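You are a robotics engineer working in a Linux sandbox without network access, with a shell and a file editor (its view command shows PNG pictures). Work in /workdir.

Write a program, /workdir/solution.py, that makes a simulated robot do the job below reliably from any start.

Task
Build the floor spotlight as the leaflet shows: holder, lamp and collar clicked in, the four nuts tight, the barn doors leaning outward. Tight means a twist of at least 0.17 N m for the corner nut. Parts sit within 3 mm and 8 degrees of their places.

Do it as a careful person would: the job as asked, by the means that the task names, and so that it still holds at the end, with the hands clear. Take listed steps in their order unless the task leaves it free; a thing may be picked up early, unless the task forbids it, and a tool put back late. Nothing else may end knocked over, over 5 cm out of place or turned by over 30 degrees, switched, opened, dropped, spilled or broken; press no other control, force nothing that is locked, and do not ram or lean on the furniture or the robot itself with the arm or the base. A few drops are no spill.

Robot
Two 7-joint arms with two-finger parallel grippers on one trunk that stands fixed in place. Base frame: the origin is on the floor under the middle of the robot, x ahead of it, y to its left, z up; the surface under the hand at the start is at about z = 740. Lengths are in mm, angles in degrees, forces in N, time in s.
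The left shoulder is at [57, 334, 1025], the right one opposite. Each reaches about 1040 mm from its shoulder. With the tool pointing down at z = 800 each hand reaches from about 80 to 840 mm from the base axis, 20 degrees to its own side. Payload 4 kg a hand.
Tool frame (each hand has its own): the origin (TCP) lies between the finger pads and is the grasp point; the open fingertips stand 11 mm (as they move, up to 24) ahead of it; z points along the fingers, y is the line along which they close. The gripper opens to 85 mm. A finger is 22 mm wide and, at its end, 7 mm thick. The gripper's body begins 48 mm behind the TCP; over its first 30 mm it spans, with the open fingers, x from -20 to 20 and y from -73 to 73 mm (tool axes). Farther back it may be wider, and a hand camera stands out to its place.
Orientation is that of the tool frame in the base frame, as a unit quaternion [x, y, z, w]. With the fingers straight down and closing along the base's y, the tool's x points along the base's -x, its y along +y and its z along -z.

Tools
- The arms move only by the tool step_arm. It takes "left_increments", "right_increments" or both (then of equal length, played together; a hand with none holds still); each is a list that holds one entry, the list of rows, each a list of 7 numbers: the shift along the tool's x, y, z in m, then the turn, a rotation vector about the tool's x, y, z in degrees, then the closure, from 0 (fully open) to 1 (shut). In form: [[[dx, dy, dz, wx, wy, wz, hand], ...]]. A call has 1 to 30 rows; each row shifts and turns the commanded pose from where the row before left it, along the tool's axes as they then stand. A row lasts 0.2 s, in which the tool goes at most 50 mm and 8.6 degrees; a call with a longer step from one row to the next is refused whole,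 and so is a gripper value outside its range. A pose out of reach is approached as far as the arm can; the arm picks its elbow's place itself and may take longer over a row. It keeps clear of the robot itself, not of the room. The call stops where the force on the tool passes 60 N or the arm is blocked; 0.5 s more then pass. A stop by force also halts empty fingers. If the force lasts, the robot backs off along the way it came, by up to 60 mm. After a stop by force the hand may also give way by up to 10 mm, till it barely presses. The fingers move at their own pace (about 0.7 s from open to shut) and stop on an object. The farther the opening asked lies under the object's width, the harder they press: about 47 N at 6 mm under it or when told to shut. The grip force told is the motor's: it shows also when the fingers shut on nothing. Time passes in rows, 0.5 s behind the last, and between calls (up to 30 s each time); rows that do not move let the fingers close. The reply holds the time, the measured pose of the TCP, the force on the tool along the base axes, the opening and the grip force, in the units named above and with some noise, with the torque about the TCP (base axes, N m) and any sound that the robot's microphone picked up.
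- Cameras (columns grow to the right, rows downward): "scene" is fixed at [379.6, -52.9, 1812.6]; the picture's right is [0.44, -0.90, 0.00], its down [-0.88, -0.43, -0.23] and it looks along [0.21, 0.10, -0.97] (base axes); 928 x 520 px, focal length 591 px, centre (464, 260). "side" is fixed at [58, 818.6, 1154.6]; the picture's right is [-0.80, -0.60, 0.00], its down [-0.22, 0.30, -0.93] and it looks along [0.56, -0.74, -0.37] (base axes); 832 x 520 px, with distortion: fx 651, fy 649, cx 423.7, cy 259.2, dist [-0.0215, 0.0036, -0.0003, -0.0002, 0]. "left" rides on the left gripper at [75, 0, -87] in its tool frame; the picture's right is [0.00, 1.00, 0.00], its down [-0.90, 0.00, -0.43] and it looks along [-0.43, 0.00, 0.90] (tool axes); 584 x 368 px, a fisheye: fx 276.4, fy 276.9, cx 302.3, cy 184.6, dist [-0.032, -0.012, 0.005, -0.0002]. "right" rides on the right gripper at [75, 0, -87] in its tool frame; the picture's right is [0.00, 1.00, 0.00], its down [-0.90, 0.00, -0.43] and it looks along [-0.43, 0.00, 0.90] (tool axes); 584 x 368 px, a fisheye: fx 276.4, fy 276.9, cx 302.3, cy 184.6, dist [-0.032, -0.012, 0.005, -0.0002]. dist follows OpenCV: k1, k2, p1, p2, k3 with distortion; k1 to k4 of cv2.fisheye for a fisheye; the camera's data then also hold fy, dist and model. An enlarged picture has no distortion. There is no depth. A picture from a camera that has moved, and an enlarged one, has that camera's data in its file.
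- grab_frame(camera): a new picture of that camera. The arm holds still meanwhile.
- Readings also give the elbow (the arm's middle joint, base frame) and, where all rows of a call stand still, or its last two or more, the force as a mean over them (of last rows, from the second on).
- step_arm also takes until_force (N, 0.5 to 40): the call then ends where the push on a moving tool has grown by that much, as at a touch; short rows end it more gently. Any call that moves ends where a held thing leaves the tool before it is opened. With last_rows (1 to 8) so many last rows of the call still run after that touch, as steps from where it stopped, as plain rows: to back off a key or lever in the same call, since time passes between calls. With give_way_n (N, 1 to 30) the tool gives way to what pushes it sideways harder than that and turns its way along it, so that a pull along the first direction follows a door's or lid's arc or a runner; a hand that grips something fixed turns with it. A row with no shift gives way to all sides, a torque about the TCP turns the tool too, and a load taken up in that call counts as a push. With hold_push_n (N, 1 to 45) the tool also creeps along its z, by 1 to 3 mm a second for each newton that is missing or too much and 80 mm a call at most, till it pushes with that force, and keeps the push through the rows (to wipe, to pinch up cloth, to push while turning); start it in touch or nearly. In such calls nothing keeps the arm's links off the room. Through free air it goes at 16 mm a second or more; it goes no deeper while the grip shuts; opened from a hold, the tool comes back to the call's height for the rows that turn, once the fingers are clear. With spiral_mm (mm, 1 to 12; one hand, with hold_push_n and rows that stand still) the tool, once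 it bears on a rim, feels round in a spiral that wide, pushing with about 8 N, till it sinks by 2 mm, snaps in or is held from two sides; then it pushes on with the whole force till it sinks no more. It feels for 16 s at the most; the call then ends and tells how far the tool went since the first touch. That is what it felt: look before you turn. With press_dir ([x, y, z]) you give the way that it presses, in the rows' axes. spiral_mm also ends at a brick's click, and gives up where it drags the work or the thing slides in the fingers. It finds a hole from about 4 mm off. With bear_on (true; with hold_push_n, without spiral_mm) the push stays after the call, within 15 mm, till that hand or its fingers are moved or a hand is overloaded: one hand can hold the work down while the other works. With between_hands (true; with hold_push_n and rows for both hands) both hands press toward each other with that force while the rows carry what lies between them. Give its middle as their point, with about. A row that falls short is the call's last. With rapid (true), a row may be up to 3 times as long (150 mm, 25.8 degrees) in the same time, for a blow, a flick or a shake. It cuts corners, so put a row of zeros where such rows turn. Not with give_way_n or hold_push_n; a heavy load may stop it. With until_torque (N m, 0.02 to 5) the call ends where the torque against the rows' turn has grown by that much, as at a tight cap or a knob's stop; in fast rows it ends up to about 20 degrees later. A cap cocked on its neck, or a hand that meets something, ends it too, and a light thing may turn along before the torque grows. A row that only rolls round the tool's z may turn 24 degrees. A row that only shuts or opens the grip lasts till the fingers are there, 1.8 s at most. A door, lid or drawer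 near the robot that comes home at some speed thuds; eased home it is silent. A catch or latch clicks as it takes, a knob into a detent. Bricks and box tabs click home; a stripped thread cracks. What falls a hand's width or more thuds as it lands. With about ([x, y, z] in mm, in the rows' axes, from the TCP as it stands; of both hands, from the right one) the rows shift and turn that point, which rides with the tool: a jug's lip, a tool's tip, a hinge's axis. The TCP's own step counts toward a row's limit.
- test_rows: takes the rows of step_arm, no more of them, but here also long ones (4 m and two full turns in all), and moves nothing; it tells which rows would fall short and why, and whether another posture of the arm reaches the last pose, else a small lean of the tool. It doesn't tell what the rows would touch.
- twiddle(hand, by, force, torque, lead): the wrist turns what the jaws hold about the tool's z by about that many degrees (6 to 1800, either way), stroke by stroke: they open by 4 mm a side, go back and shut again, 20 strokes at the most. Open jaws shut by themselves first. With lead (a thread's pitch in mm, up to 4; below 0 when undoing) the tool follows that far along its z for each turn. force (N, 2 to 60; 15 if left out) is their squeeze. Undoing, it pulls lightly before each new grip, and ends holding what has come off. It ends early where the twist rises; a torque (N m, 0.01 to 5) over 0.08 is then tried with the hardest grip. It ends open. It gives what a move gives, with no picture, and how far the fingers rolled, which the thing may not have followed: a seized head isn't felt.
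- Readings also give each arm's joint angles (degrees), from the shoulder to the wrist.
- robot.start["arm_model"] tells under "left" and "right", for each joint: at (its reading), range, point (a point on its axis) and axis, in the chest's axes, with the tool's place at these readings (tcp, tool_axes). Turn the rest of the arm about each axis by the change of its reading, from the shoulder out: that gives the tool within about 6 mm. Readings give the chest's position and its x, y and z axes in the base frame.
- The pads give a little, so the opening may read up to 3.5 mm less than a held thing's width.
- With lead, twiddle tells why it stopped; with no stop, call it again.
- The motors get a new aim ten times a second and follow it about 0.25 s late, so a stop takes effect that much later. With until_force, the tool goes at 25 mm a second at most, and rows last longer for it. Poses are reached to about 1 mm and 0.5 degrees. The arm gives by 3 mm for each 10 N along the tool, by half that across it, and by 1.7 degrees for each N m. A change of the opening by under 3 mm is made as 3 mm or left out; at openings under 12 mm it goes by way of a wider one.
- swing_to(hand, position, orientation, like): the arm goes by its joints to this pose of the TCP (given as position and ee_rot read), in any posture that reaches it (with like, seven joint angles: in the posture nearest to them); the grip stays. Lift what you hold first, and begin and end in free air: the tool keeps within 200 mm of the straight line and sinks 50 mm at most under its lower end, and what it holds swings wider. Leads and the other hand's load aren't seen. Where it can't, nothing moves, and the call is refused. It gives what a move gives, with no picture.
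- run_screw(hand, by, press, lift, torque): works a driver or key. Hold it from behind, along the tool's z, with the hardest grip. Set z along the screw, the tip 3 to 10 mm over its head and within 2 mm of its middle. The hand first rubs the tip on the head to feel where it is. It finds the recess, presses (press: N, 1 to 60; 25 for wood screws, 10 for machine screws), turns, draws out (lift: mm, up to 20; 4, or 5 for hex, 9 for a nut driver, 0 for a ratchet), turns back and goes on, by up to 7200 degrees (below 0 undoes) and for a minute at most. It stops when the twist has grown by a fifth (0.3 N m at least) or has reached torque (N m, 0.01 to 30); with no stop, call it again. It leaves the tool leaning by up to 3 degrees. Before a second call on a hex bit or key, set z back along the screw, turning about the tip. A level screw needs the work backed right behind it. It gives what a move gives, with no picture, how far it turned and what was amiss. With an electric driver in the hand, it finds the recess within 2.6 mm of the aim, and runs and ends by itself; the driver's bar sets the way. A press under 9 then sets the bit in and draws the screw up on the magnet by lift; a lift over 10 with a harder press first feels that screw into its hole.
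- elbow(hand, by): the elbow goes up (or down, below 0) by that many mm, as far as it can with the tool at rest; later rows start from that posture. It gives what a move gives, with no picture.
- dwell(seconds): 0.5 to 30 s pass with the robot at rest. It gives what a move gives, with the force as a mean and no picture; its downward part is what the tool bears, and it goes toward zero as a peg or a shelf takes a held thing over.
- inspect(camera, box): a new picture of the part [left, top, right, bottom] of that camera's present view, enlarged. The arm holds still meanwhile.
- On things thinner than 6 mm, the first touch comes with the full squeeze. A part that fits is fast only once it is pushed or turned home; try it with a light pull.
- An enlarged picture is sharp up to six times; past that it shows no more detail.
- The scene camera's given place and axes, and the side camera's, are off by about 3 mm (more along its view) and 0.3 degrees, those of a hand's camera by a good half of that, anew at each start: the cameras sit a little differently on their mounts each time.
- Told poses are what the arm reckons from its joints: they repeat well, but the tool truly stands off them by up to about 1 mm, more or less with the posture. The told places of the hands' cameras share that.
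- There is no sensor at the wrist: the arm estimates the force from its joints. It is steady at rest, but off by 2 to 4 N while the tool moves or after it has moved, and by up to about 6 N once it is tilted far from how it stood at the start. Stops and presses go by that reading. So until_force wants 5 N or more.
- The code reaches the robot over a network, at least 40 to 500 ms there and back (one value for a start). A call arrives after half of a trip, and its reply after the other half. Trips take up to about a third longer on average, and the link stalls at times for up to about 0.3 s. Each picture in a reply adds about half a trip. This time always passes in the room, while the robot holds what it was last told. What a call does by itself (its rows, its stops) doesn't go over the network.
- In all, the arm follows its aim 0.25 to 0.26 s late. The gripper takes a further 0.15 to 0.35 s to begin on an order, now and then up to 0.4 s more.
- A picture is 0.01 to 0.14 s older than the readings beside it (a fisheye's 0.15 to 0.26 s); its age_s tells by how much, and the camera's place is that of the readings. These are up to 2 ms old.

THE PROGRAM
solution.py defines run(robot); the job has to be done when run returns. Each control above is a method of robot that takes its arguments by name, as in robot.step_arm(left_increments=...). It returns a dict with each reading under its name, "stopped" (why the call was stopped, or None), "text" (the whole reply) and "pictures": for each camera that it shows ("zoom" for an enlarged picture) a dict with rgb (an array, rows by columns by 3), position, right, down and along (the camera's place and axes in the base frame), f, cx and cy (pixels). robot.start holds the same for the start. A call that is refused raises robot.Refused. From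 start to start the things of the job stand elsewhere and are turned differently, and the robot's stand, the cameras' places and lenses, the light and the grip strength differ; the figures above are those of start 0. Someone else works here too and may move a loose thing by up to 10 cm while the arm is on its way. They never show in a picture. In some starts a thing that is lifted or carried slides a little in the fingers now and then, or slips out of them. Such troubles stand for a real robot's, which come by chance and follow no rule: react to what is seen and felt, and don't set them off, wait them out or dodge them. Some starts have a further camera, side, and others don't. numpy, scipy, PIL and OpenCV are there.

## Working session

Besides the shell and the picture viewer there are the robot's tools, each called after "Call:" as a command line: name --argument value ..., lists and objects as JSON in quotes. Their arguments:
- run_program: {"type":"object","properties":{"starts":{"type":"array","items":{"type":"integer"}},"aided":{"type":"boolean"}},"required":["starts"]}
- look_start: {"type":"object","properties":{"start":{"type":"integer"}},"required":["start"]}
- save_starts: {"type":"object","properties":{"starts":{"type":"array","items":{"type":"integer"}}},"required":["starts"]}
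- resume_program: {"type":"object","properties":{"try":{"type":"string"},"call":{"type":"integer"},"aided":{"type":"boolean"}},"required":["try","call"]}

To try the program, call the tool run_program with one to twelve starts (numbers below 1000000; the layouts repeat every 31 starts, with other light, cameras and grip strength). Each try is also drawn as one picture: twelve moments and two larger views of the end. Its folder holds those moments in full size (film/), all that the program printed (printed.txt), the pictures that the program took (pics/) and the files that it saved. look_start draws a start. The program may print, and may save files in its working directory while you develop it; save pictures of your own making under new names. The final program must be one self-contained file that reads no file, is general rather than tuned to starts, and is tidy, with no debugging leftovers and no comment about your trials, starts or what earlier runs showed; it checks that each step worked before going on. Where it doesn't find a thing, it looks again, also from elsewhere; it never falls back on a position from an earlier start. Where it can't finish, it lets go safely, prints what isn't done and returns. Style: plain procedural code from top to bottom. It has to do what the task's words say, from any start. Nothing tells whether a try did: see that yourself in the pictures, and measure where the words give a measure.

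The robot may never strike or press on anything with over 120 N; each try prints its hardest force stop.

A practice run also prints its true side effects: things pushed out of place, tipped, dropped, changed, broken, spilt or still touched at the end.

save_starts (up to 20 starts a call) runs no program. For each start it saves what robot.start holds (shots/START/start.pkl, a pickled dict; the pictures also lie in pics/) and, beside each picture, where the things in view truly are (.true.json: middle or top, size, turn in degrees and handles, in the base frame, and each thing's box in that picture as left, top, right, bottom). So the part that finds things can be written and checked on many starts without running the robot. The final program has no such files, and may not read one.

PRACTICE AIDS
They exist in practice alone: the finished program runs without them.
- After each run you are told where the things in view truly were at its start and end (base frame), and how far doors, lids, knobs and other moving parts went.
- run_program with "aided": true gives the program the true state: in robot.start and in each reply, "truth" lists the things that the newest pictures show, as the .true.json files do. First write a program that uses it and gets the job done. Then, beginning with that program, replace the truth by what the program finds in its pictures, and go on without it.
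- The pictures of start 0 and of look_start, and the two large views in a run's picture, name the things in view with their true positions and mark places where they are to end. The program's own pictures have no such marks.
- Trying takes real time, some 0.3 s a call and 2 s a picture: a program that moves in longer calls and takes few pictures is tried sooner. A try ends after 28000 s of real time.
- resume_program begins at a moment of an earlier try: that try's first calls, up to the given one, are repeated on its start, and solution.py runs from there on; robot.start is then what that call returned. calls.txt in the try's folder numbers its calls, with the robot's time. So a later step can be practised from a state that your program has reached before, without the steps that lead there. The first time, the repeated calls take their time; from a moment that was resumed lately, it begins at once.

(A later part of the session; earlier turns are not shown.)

View /workdir/tmp/m.png

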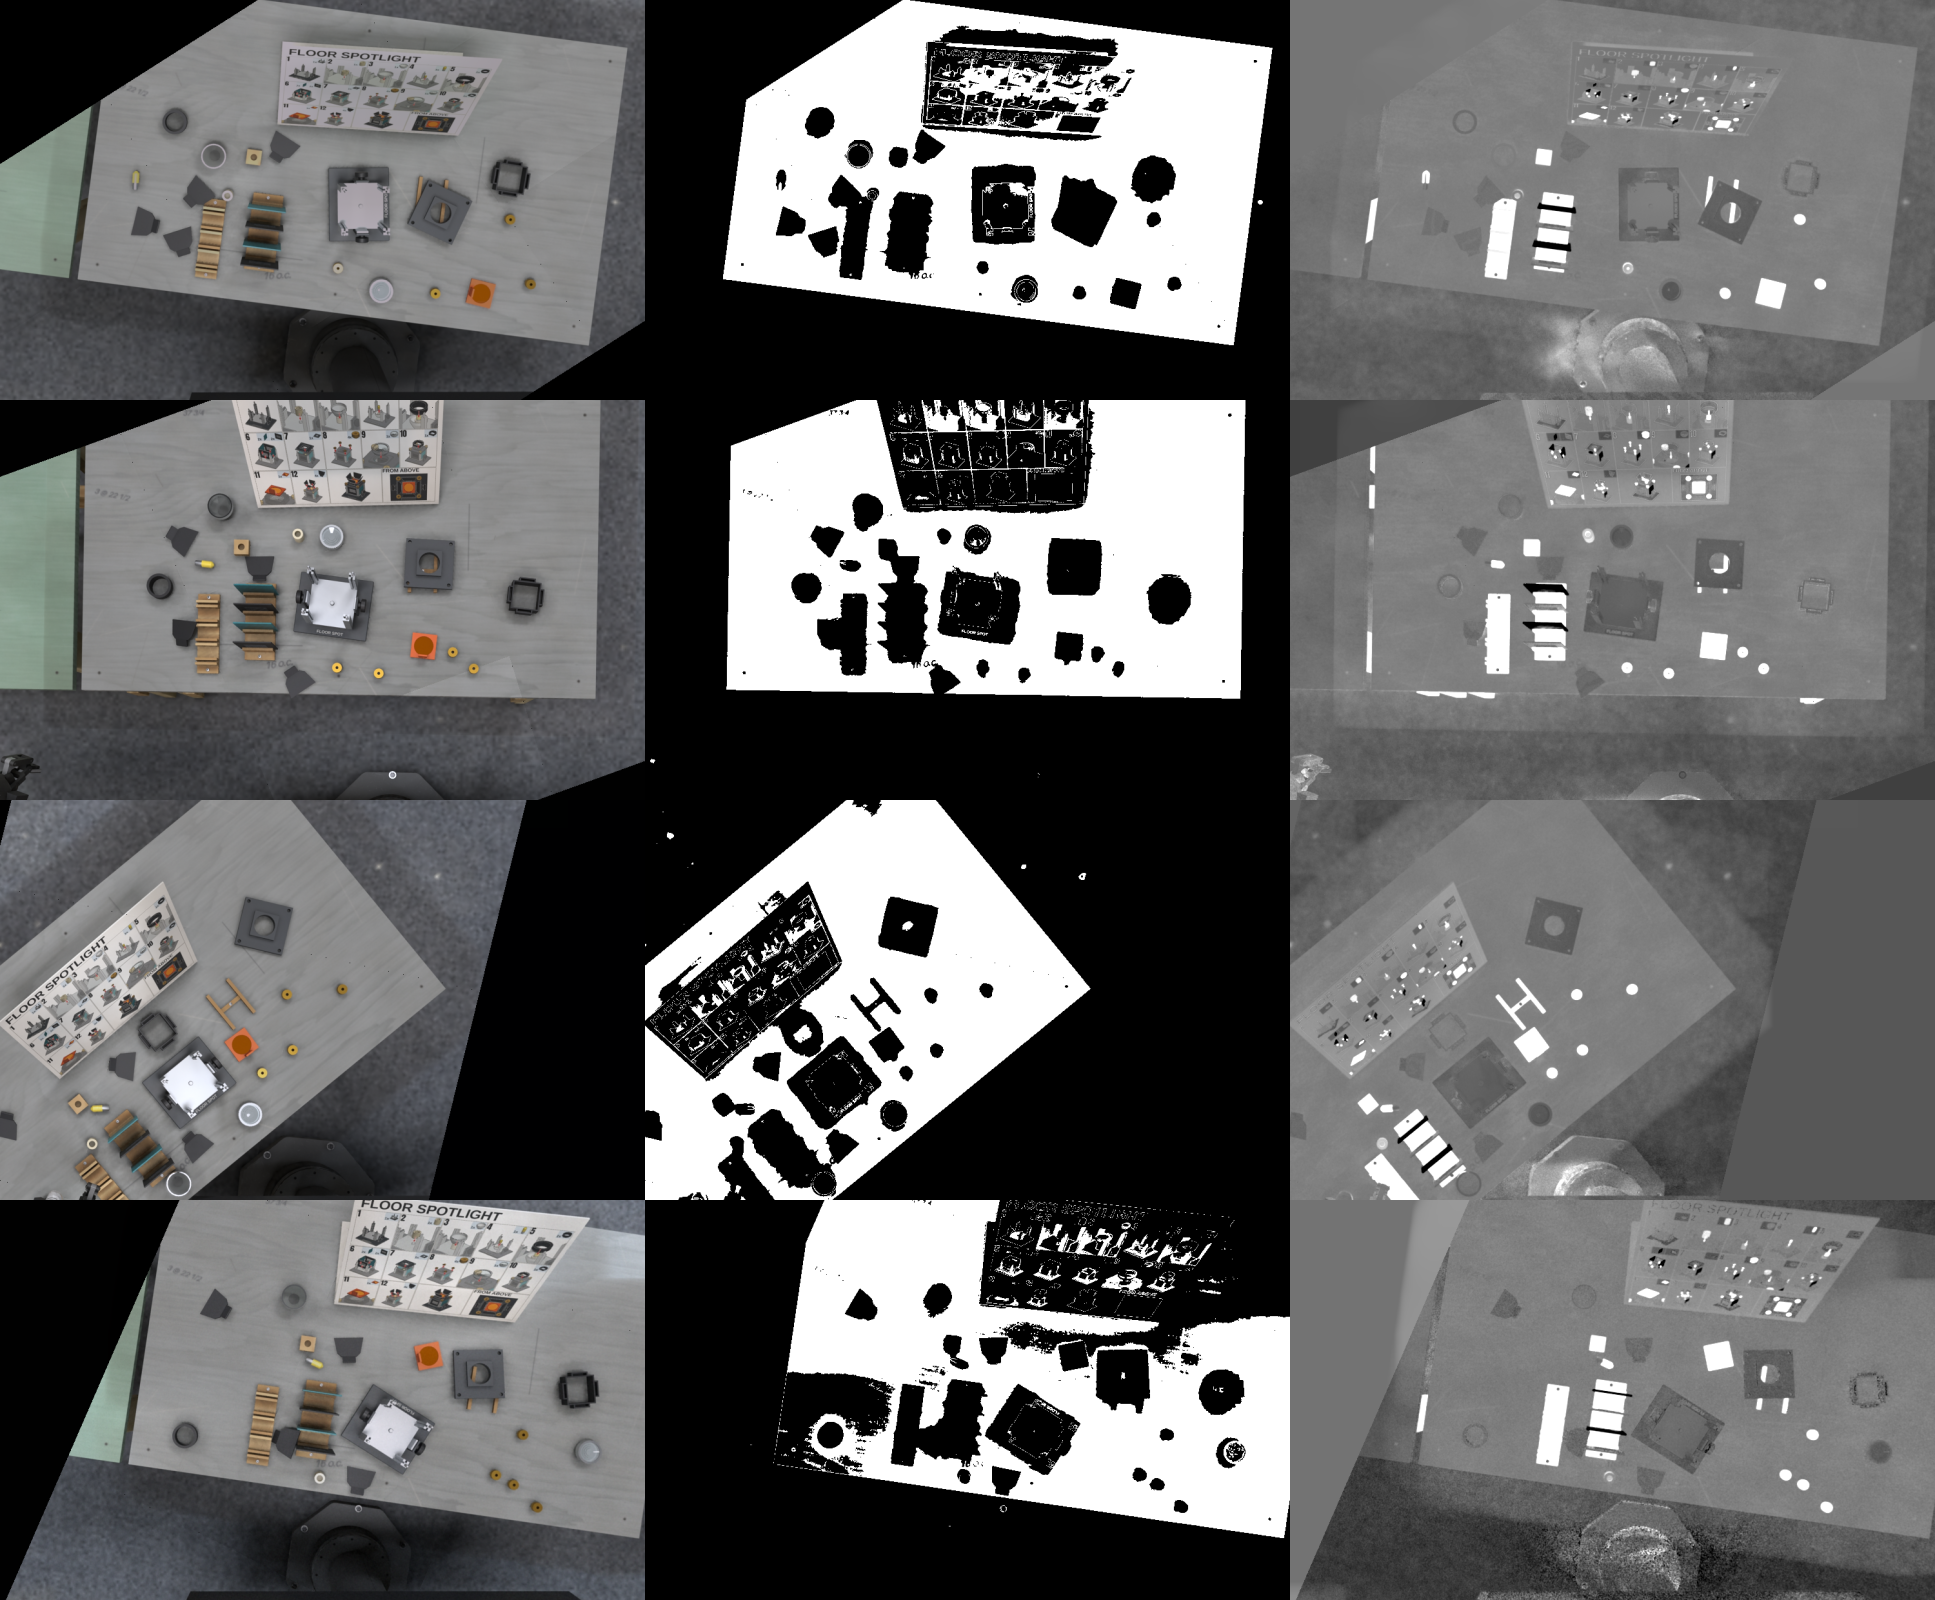

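```bash
cd /workdir && ls dev tmp runs && wc -l dev/*.py
```

```text
dev:
dbg.py
e1.py
e2.py
e3.py
e4.py
e5.py
e6.py
kin_test.py
lib0.py
meas.py
mont.py
old_p1_arm.py
p1_arm.py
p2_mesh.py
p3_parts.py

runs:
003_start3
005_start0
006_start0
007_start11
007_start16
008_start0
009_start0
010_start0
010_start1
010_start10
010_start11
010_start2
010_start3
010_start4
010_start5
010_start6
010_start7
010_start8
010_start9
011_start12
011_start13
011_start14
011_start15
011_start16
011_start17
011_start18
011_start19
011_start20
011_start21
012_start22
012_start23
012_start24
012_start25
012_start26
012_start27
012_start28
012_start29
012_start30

tmp:
c0left.pkl
geo0.pkl
m.png
m1.py
m2.py
m3.py
m4.py
m5.py
m6.py
o4.png
sc0.png
sc12.png
sc16.png
sc4.png
sc8.png
sv.py
t1.py
tr.py
v1.py
    9 dev/dbg.py
   25 dev/e1.py
   46 dev/e2.py
   66 dev/e3.py
   34 dev/e4.py
   16 dev/e5.py
   23 dev/e6.py
   24 dev/kin_test.py
   80 dev/lib0.py
   47 dev/meas.py
   12 dev/mont.py
  198 dev/old_p1_arm.py
  195 dev/p1_arm.py
  176 dev/p2_mesh.py
   69 dev/p3_parts.py
 1020 total
```

```bash
cd /workdir && cat dev/p1_arm.py dev/dbg.py
```

```text
import cv2
import numpy as np
from scipy.spatial.transform import Rotation

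TABLE = 740.0
HANDS = ("left", "right")
SIDE = {"left": 1, "right": -1}
UPPER_ARM, FOREARM, WRIST_TO_TCP = 420.8, 314.4, 309.5
X, Y, Z = np.eye(3)

state = {}


# ---------------------------------------------------------------- frames (4 x 4, mm and degrees)

def shift(x=0.0, y=0.0, z=0.0):
    frame = np.eye(4)
    frame[:3, 3] = x, y, z
    return frame


def turn(vector):
    frame = np.eye(4)
    frame[:3, :3] = cv2.Rodrigues(np.radians(np.asarray(vector, float)))[0]
    return frame


def turn_x(angle):
    return turn(X * angle)


def turn_y(angle):
    return turn(Y * angle)


def turn_z(angle):
    return turn(Z * angle)


def inv(frame):
    return np.linalg.inv(frame)


def carry(frame, points):
    return np.asarray(points, float) @ frame[:3, :3].T + frame[:3, 3]


def norm(vector):
    return np.linalg.norm(vector, axis=-1)


def unit(vector):
    return vector / np.maximum(norm(vector), 1e-9)[..., None]


def turn_vector(frame):
    return Rotation.from_matrix(frame[:3, :3]).as_rotvec(degrees=True)


def angle_between(a, b):
    return float(np.degrees(np.arctan2(norm(np.cross(a, b)), np.dot(a, b))))


def turn_onto(a, b):
    """The shortest turn that takes direction a to direction b."""
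    return turn(unit(np.cross(a, b)) * angle_between(a, b))


def placed(frame, position):
    frame = frame.copy()
    frame[:3, 3] = position
    return frame


def heading(vector):
    return float(np.degrees(np.arctan2(vector[1], vector[0])))


def wrap(angle):
    return (angle + 180) % 360 - 180


DOWN = turn_y(180)


# ---------------------------------------------------------------- the arms

def call(control, **arguments):
    reply = getattr(state["robot"], control)(**arguments)
    state["readings"].update(reply)
    return reply


def reading(hand, name):
    return np.array(state["readings"][hand + "_" + name], float)


def tool(hand):
    frame = shift(*reading(hand, "position"))
    frame[:3, :3] = Rotation.from_quat(reading(hand, "ee_rot")).as_matrix()
    return frame


def joints_for(hand, poses):
    """Swing and lift of the shoulder, bend of the elbow, and roll, pitch and spin of the wrist,
    with the elbow straight up. A wrist out of reach gives a bend of 0."""
    wrist = poses[..., :3, 3] - WRIST_TO_TCP * poses[..., :3, 2] - state["shoulder"][hand]
    length = norm(wrist)
    swing = np.arctan2(wrist[..., 1], wrist[..., 0])
    bend = np.arccos(np.clip((length ** 2 - UPPER_ARM ** 2 - FOREARM ** 2) / (2 * UPPER_ARM * FOREARM), -1, 1))
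    lift = np.arccos(wrist[..., 2] / length) - np.arctan2(FOREARM * np.sin(bend), UPPER_ARM + FOREARM * np.cos(bend))
    local = np.swapaxes(links("ZY", swing, lift + bend), -1, -2) @ poses[..., :3, :3]
    roll = (np.arctan2(local[..., 1, 2], local[..., 0, 2]) + np.pi / 2) % np.pi - np.pi / 2
    pitch = np.arctan2(local[..., 0, 2] * np.cos(roll) + local[..., 1, 2] * np.sin(roll), local[..., 2, 2])
    rest = np.swapaxes(links("ZY", roll, pitch), -1, -2) @ local
    return np.degrees(np.stack([swing, lift, bend, roll, pitch, np.arctan2(-rest[..., 1, 0], -rest[..., 0, 0])], -1))


def links(axes, *angles):
    angles = np.stack(angles, -1)
    return Rotation.from_euler(axes, angles.reshape(-1, len(axes))).as_matrix().reshape(*angles.shape[:-1], 3, 3)


def pose_for(hand, joints):
    swing, lift, bend, roll, pitch, spin = np.radians(joints)
    upper, fore, pose = links("ZY", swing, lift), links("ZY", swing, lift + bend), np.eye(4)
    pose[:3, :3] = fore @ links("ZYZ", roll, pitch, spin + np.pi)
    return placed(pose, state["shoulder"][hand] + UPPER_ARM * upper[:, 2] + FOREARM * fore[:, 2] + WRIST_TO_TCP * pose[:3, 2])


def strain(hand, poses):
    """How awkward the poses are for the arm: 0 when easy, infinite when out of reach."""
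    swing, lift, bend, _, pitch, spin = np.moveaxis(joints_for(hand, poses), -1, 0)
    margins = np.stack([(bend - 12) / 20, (135 - bend) / 20, (113 - np.abs(pitch)) / 10, (145 - np.abs(spin)) / 50,
                        (lift - 3) / 15, (swing * SIDE[hand] + 70) / 20])
    return np.where((margins > 0).all(0), (np.clip(1 - margins, 0, None) ** 2).sum(0), np.inf)


def between(start, end, count):
    """Poses along the straight way from start to end, the start left out."""
    vector = turn_vector(inv(start) @ end)
    return [placed(start @ turn(vector * part), start[:3, 3] * (1 - part) + end[:3, 3] * part)
            for part in np.arange(1, count + 1) / count]


def rows_between(start, end, stride=46.0):
    return max(norm(end[:3, 3] - start[:3, 3]) / stride, norm(turn_vector(inv(start) @ end)) / 8)


def straight(start, end, stride=46.0):
    return between(start, end, int(rows_between(start, end, stride)) + 1)


def follow(hand, poses, **options):
    """Plays the poses as rows. Returns the last reply."""
    for first in range(0, len(poses), 30):
        rows = []
        for pose in poses[first:first + 30]:
            step = inv(state["aim"][hand]) @ pose
            rows.append([float(value) for value in (*step[:3, 3] / 1000, *turn_vector(step), state["closure"][hand])])
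            state["aim"][hand] = pose
        reply = call("step_arm", **{hand + "_increments": [rows]}, **options)
        miss = inv(state["aim"][hand]) @ tool(hand)
        if reply["stopped"] or "hold_push_n" in options or norm(miss[:3, 3]) > 15:
            state["aim"][hand] = tool(hand)
            break
    return reply


def line(hand, pose, stride=46.0, **options):
    return follow(hand, straight(state["aim"][hand], pose, stride), **options)


def set_grip(hand, width):
    state["closure"][hand] = float(np.clip(1 - width / 85, 0, 1))
    follow(hand, [state["aim"][hand]])
    return float(reading(hand, "grip_width"))


def swing(hand, pose):
    like = np.insert(joints_for(hand, pose), 2, 0) * [-SIDE[hand], 1, 1, 1, SIDE[hand], 1, SIDE[hand]]
    reply = call("swing_to", hand=hand, position=pose[:3, 3].tolist(), like=like.tolist(),
                 orientation=Rotation.from_matrix(pose[:3, :3]).as_quat().tolist())
    state["aim"][hand] = tool(hand) if reply["stopped"] else pose


def arc(hand, start, end):
    """Poses from start to end along which the joints turn evenly, the wrist's spin unwinding as it must."""
    first, last = joints_for(hand, start), joints_for(hand, end)
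    actual = reading(hand, "joint angles")[6] * SIDE[hand]
    first[5] = actual + wrap(first[5] - actual) if abs(first[5]) > 145 else first[5]
    fine = [pose_for(hand, joints) for joints in np.linspace(first, last, 25)]
    lengths = np.cumsum([0] + [rows_between(a, b) for a, b in zip(fine, fine[1:])])
    parts = np.interp(np.linspace(0, lengths[-1], int(lengths[-1]) + 2), lengths, np.linspace(0, 1, 25))
    return [pose_for(hand, first + (last - first) * part) for part in parts[1:-1]] + [end]
import pickle, time, os
np.set_printoptions(precision=2,suppress=True,linewidth=220)
def boot(robot):
    state.update(robot=robot, readings=dict(robot.start))
    state['shoulder']={h:np.array(robot.start['chest position'])+(60,330*SIDE[h],0) for h in HANDS}
    state['aim']={h:tool(h) for h in HANDS}
    state['closure']={h:float(np.clip(1-reading(h,'grip_width')/85,0,1)) for h in HANDS}
def err(h,T):
    t=tool(h); return np.r_[t[:3,3]-T[:3,3],turn_vector(t@inv(T))]
```

```bash
cd /workdir && cat dev/p2_mesh.py dev/p3_parts.py
```

```text
# ---------------------------------------------------------------- solids and their edges

def loft(rings, ends=True):
    """Faces of a solid whose cross-sections are the rings (anticlockwise, from the bottom up)."""
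    faces = [np.array([low[index - 1], low[index], high[index], high[index - 1]])
             for low, high in zip(rings, rings[1:]) for index in range(len(low))]
    return faces + ([rings[0][::-1], rings[-1]] if ends else [])


def prism(outline, bottom, top):
    return loft([np.array([(x, y, z) for x, y in outline], float) for z in (bottom, top)])


def box(x0, x1, y0, y1, z0, z1):
    return prism([(x0, y0), (x1, y0), (x1, y1), (x0, y1)], z0, z1)


def lathe(profile, sides=32):
    """A turned solid from (radius, height) pairs; a profile that ends where it began gives a tube."""
    angles = (np.arange(sides) + 0.5) * 2 * np.pi / sides
    circle = np.c_[np.cos(angles), np.sin(angles), np.zeros(sides)] / (np.cos(np.pi / 4) if sides == 4 else 1)
    return loft([circle * radius + Z * height for radius, height in profile], profile[0] != profile[-1])


def moved(frame, faces):
    return [carry(frame, face) for face in faces]


def round_about(faces, count=4):
    return [face for index in range(count) for face in moved(turn_z(360 * index / count), faces)]


def shape_of(faces, spacing=2.0):
    """Points along the edges of the faces, with the normals that meet there, and the faces as triangles."""
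    normals = [unit(np.cross(face, np.roll(face, -1, 0)).sum(0)) for face in faces]
    open_edges, points = {}, []
    for face, normal in zip(faces, normals):
        for a, b in zip(face, np.roll(face, -1, 0)):
            key_a, key_b = tuple(a.round(3)), tuple(b.round(3))
            other = open_edges.pop((key_b, key_a), None)
            if other is None:
                open_edges[key_a, key_b] = normal
            elif other @ normal < 0.9999:
                count = int(norm(b - a) / spacing + 0.47) or 1
                points += [(a + (b - a) * (index + 0.5) / count, unit(b - a), normal, other) for index in range(count)]
    points = np.array(points)
    triangles = [((face[0], face[index], face[index + 1]), normal)
                 for face, normal in zip(faces, normals) for index in range(1, len(face) - 1)]
    return {"points": points[:, 0], "tangents": points[:, 1], "normals": points[:, 2:],
            "sharp": (points[:, 2] * points[:, 3]).sum(1) < 0.85,
            "triangles": np.array([item[0] for item in triangles]), "facing": np.array([item[1] for item in triangles])}


def hidden(eye, points, shape):
    """Which points (in the shape's frame) the shape hides from the eye."""
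    corners = (shape["triangles"] - eye).astype(np.float32)
    corners = corners[(corners[:, 0] * shape["facing"]).sum(1) < 0]
    if not len(corners) or not len(points):
        return np.zeros(len(points), bool)
    rays = (points - eye).astype(np.float32)
    planes = [np.cross(corners[:, index], corners[:, (index + 1) % 3]) for index in range(3)]
    sides = [rays @ plane.T for plane in planes]
    volume = (planes[0] * corners[:, 2]).sum(1)
    inside = (sides[0] <= 0) & (sides[1] <= 0) & (sides[2] <= 0)
    nearer = (sides[0] + sides[1] + sides[2]) * (1 - 0.4 / norm(rays))[:, None] < volume
    return (inside & nearer).any(1)


def visible_edges(shape, pose, picture, blockers=()):
    """Indices of the edge points that the picture can show."""
    eye = carry(inv(pose), picture["pose"][:3, 3])
    front = np.einsum("ijk,ik->ij", shape["normals"], eye - shape["points"]) > 0
    chosen = np.flatnonzero(np.where(shape["sharp"], front.any(1), front[:, 0] != front[:, 1]))
    pixels = project(picture, carry(pose, shape["points"][chosen]))
    height, width = picture["image"].shape[:2]
    chosen = chosen[((pixels > 4) & (pixels < (width - 5, height - 5))).all(1)]
    lifted = shape["points"] + 0.06 * shape["normals"].sum(1)
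    for other, other_pose in ((shape, pose), *blockers):
        into = inv(other_pose)
        chosen = chosen[~hidden(carry(into, picture["pose"][:3, 3]), carry(into @ pose, lifted[chosen]), other)]
    return chosen


# ---------------------------------------------------------------- fitting a shape to pictures

def camera_pose(data):
    frame = shift(*data["position"])
    frame[:3, :3] = Rotation.from_matrix(np.c_[data["right"], data["down"], data["along"]]).as_matrix()
    return frame


def as_picture(data, correction=np.eye(4)):
    return {"image": cv2.GaussianBlur(data["rgb"].astype(np.float32), (0, 0), 0.9), "f": data["f"],
            "centre": np.array([data["cx"], data["cy"]]) - 0.5, "pose": camera_pose(data) @ correction}


def project(picture, points):
    local = carry(inv(picture["pose"]), points)
    return picture["f"] * local[..., :2] / np.maximum(local[..., 2:], 1.0) + picture["centre"]


def sample(image, pixels):
    flat = pixels.reshape(len(pixels), -1, 2).astype(np.float32)
    values = cv2.remap(image, flat, None, cv2.INTER_LINEAR, borderMode=cv2.BORDER_REPLICATE)
    return values.reshape(*pixels.shape[:-1], -1)


def measure_edges(picture, points, tangents, reach):
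    """For each edge point: the offsets (mm) and strengths of the picture's edges beside it,
    and the direction in space along which the offsets count."""
    pixels = project(picture, points)
    along = project(picture, points + tangents * 0.1) - pixels
    rays = points - picture["pose"][:3, 3]
    sideways = unit(np.cross(rays, tangents))
    foreshortened = norm(np.cross(unit(rays), tangents)) < 0.25
    along = unit(along)
    across = along[:, ::-1] * (-1, 1)
    scale = ((project(picture, points + sideways * 0.1) - pixels) * across).sum(1) * 10
    steps = int(reach * np.median(np.abs(scale))) + 4
    offsets = np.arange(-steps, steps + 1)
    spots = pixels[:, None, None] + offsets[None, :, None, None] * across[:, None, None] \
        + np.array([-2.5, 0, 2.5])[None, None, :, None] * along[:, None, None]
    profile = sample(picture["image"], spots).mean(2)
    slope = norm(profile[:, 2:] - profile[:, :-2])
    before, here, after = slope[:, :-2], slope[:, 1:-1], slope[:, 2:]
    contrast = (here - 1.5) / (profile[:, 2:-2].mean(2) + 25)
    strength = np.where((here > before) & (here >= after), np.clip(contrast, 0, None), 0)
    strength = strength ** 2 / (strength ** 2 + 0.07 ** 2) * ~foreshortened[:, None]
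    place = offsets[2:-2] + 0.5 * (after - before) / np.maximum(2 * here - before - after, 1e-6)
    best = np.argsort(-strength, axis=1)[:, :5]
    found = np.take_along_axis(np.clip(place, -steps, steps), best, 1) / np.where(np.abs(scale) < 1e-3, 1, scale)[:, None]
    return found, np.take_along_axis(strength, best, 1), sideways


def nudged(pose, pivot, change):
    """The pose shifted by change[:3] and turned about the pivot by change[3:], in base axes."""
    return shift(*(pivot + change[:3])) @ turn(change[3:]) @ shift(*-pivot) @ pose


def fit(shape, pose, pictures, play, blockers=(), widths=(1.5, 0.7, 0.3), axes=np.eye(3), prior=None):
    """Moves the pose till the shape's edges lie on the pictures' edges.

    play: how far the pose is expected to lie off the prior, along and about the given axes (mm, degrees).
    Returns the pose and the share of the edges that were found."""
    prior = pose if prior is None else prior
    middle = shape["points"].mean(0)
    basis = np.kron(np.eye(2), axes)
    stiffness = basis @ np.diag(1 / np.square(play)) @ basis.T
    score = 0.0
    for width in widths:
        pivot, parts = carry(pose, middle), []
        for picture in pictures:
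            chosen = visible_edges(shape, pose, picture, blockers)
            if len(chosen) > 5:
                points = carry(pose, shape["points"][chosen])
                found, strength, sideways = measure_edges(picture, points, shape["tangents"][chosen] @ pose[:3, :3].T, 3 * width)
                grain = norm(points - picture["pose"][:3, 3]) / picture["f"]
                parts.append((found, strength, np.c_[sideways, np.radians(np.cross(points - pivot, sideways))], grain))
        if not parts:
            return pose, 0.0
        found, strength, jacobian, grain = (np.concatenate(column) for column in zip(*parts))
        strayed = np.r_[pivot - carry(prior, middle), turn_vector(pose @ inv(prior))]
        change = np.zeros(6)
        for spread in np.geomspace(width, width * 0.45, 6):
            spreads = np.hypot(spread, 0.5 * grain)[:, None]
            misses = found - (jacobian @ change)[:, None]
            likely = strength * np.exp(-0.5 * (misses / spreads) ** 2)
            weights = likely / (likely.sum(1, keepdims=True) + 0.15) / (8 * spreads ** 2)
            normal = jacobian.T @ (jacobian * weights.sum(1, keepdims=True))
            change = np.linalg.solve(normal + stiffness, jacobian.T @ (weights * found).sum(1) - stiffness @ strayed)
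        pose = nudged(pose, pivot, change)
        misses = (found - (jacobian @ change)[:, None]) / np.hypot(0.3, 0.8 * grain)[:, None]
        score = float((strength * np.exp(-0.5 * misses ** 2)).max(1).mean())
    return pose, score


# ---------------------------------------------------------------- the things on the table

FLOOR, POST_TOP, STUD = 33.6, 114.0, 47.5
LEAN = 24.2


def ring_at(radius, height, sides=24):
    """A thin band that stands for the mouth of a hole."""
    return lathe([(radius, height - 0.01), (radius, height + 0.01)], sides)


def chassis_faces():
    post = prism([(38, 38), (43, 38), (43, 43), (47.1, 43), (47.1, 38), (52, 38), (52, 52), (38, 52), (38, 47.1),
                  (43.02, 47.1), (43.02, 43.02), (38, 43.02)], FLOOR, POST_TOP)
    stud = moved(shift(STUD, STUD), lathe([(2.95, POST_TOP), (2.95, 130.5), (1.85, 132)], 12))
    yoke = box(52.1, 55.9, -13, 13, FLOOR, 66) + box(57, 60.7, -15, 15, 8, 69.7) \
        + moved(shift(z=53.6) @ turn_y(90), lathe([(14.4, 65), (14.4, 77.8)], 16))
    return box(-85, 85, -70, 70, 0, 8) + box(-52, 52, -52, 52, 30, FLOOR) + round_about(post + stud) \
        + round_about(yoke, 2) + lathe([(5.2, FLOOR), (5.2, 38.3), (3.4, 39.5)], 16)


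def rack_faces(half_width, height):
    cheeks = [box(-half_width, half_width, y, y + 6, 6, height) for slot in SLOTS for y in (slot - 8.1, slot + 2.1)]
    return box(-half_width - 0.05, half_width + 0.05, -89, 89, 0, 6) + sum(cheeks, [])


def oblong(x, y0, y1, z):
    return np.array([(-x, y0, z), (x, y0, z), (x, y1, z), (-x, y1, z)], float)


def collar_faces():
    slot_floor = oblong(15.7, 32.62, 38.1, 10)
    pocket = loft([slot_floor, oblong(18.5, 32.6, 41, 8), oblong(18.5, 32.6, 41, 24.6),
                   oblong(15.7, 32.62, 38.1, 24.6), slot_floor], ends=False)
    return lathe([(29.8, 0), (32.6, 0), (32.6, 24.6), (29.8, 24.6), (29.8, 0)], 4) + round_about(pocket)


def leaf_faces():
    """The origin lies in the bend; the tab points down and the blade leans toward +y."""
    blade = prism([(-17.6, 0), (17.6, 0), (27, 9.2), (34, 44.6), (-34, 44.6), (-27, 9.2)], -1.3, 1.3)
    tab = loft([oblong(14, -0.25, 1.85, -15.7), oblong(15, -1.25, 2.85, -14), oblong(15, -1.25, 2.85, 0.5)])
    return moved(turn_x(90 - LEAN), blade) + tab


SLOTS = (-63, -21, 21, 63)
PANEL = box(-42.3, 42.3, -1.5, 1.5, 0, 79)
FACES = {
    "leaflet": moved(turn_z(90) @ turn_x(90), prism([(0, 0), (200, 0), (150, 280)], -210, 210)),
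    "chassis": chassis_faces(),
    "panel rack": rack_faces(35, 30),
    "leaf rack": rack_faces(25, 20.5),
    "mount": box(-56, 56, -56, 56, 0, 7.8) + box(-28.8, 28.8, -28.8, 28.8, 7.8, 13.7) + ring_at(24.1, 13.7, 32)
    + round_about(moved(shift(STUD, STUD), ring_at(3.9, 7.8, 12))),
    "collar": collar_faces(),
    "filter": box(-28.8, 28.8, -28.8, 28.8, 0, 4) + box(-10, 10, -27.5, -23.5, 4, 24) + ring_at(22.6, 4, 32),
    "ring": lathe([(22, 0), (24, 0), (25, 1), (25, 3.8), (28, 3.8), (28, 20), (22, 20), (22, 0)]),
    "reflector": lathe([(12.7, 0), (17, 0), (28, 21.5), (28, 30), (25.4, 30), (25.4, 22.5), (12.7, 2), (12.7, 0)]),
    "lens": lathe([(22, 0), (23, 1), (23, 7), (27, 7), (27, 19), (22.4, 19), (22.4, 17)]),
    "block": box(-17, 17, -17, 17, 0, 14) + ring_at(7.4, 14, 16),
    "rest": round_about(box(26, 34, -49, 49, 0, 8), 2) + box(-26, 26, -5, 5, 0, 5),
    "holder": lathe([(5.5, 5), (5.5, 0), (12, 0), (12, 24), (7.1, 24), (7.1, 13)], 24),
    "nut": lathe([(3.2, 0), (6.5, 0), (6.5, 4), (11.2, 4), (11.2, 14), (3.2, 14), (3.2, 0)], 24),
    "lamp": lathe([(5.5, 0), (6.5, 1), (6.5, 16), (7.5, 16), (7.5, 38), (1.8, 43)], 24),
    "louvred panel": PANEL,
    "plain panel": PANEL,
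    "leaf": leaf_faces(),
}
```

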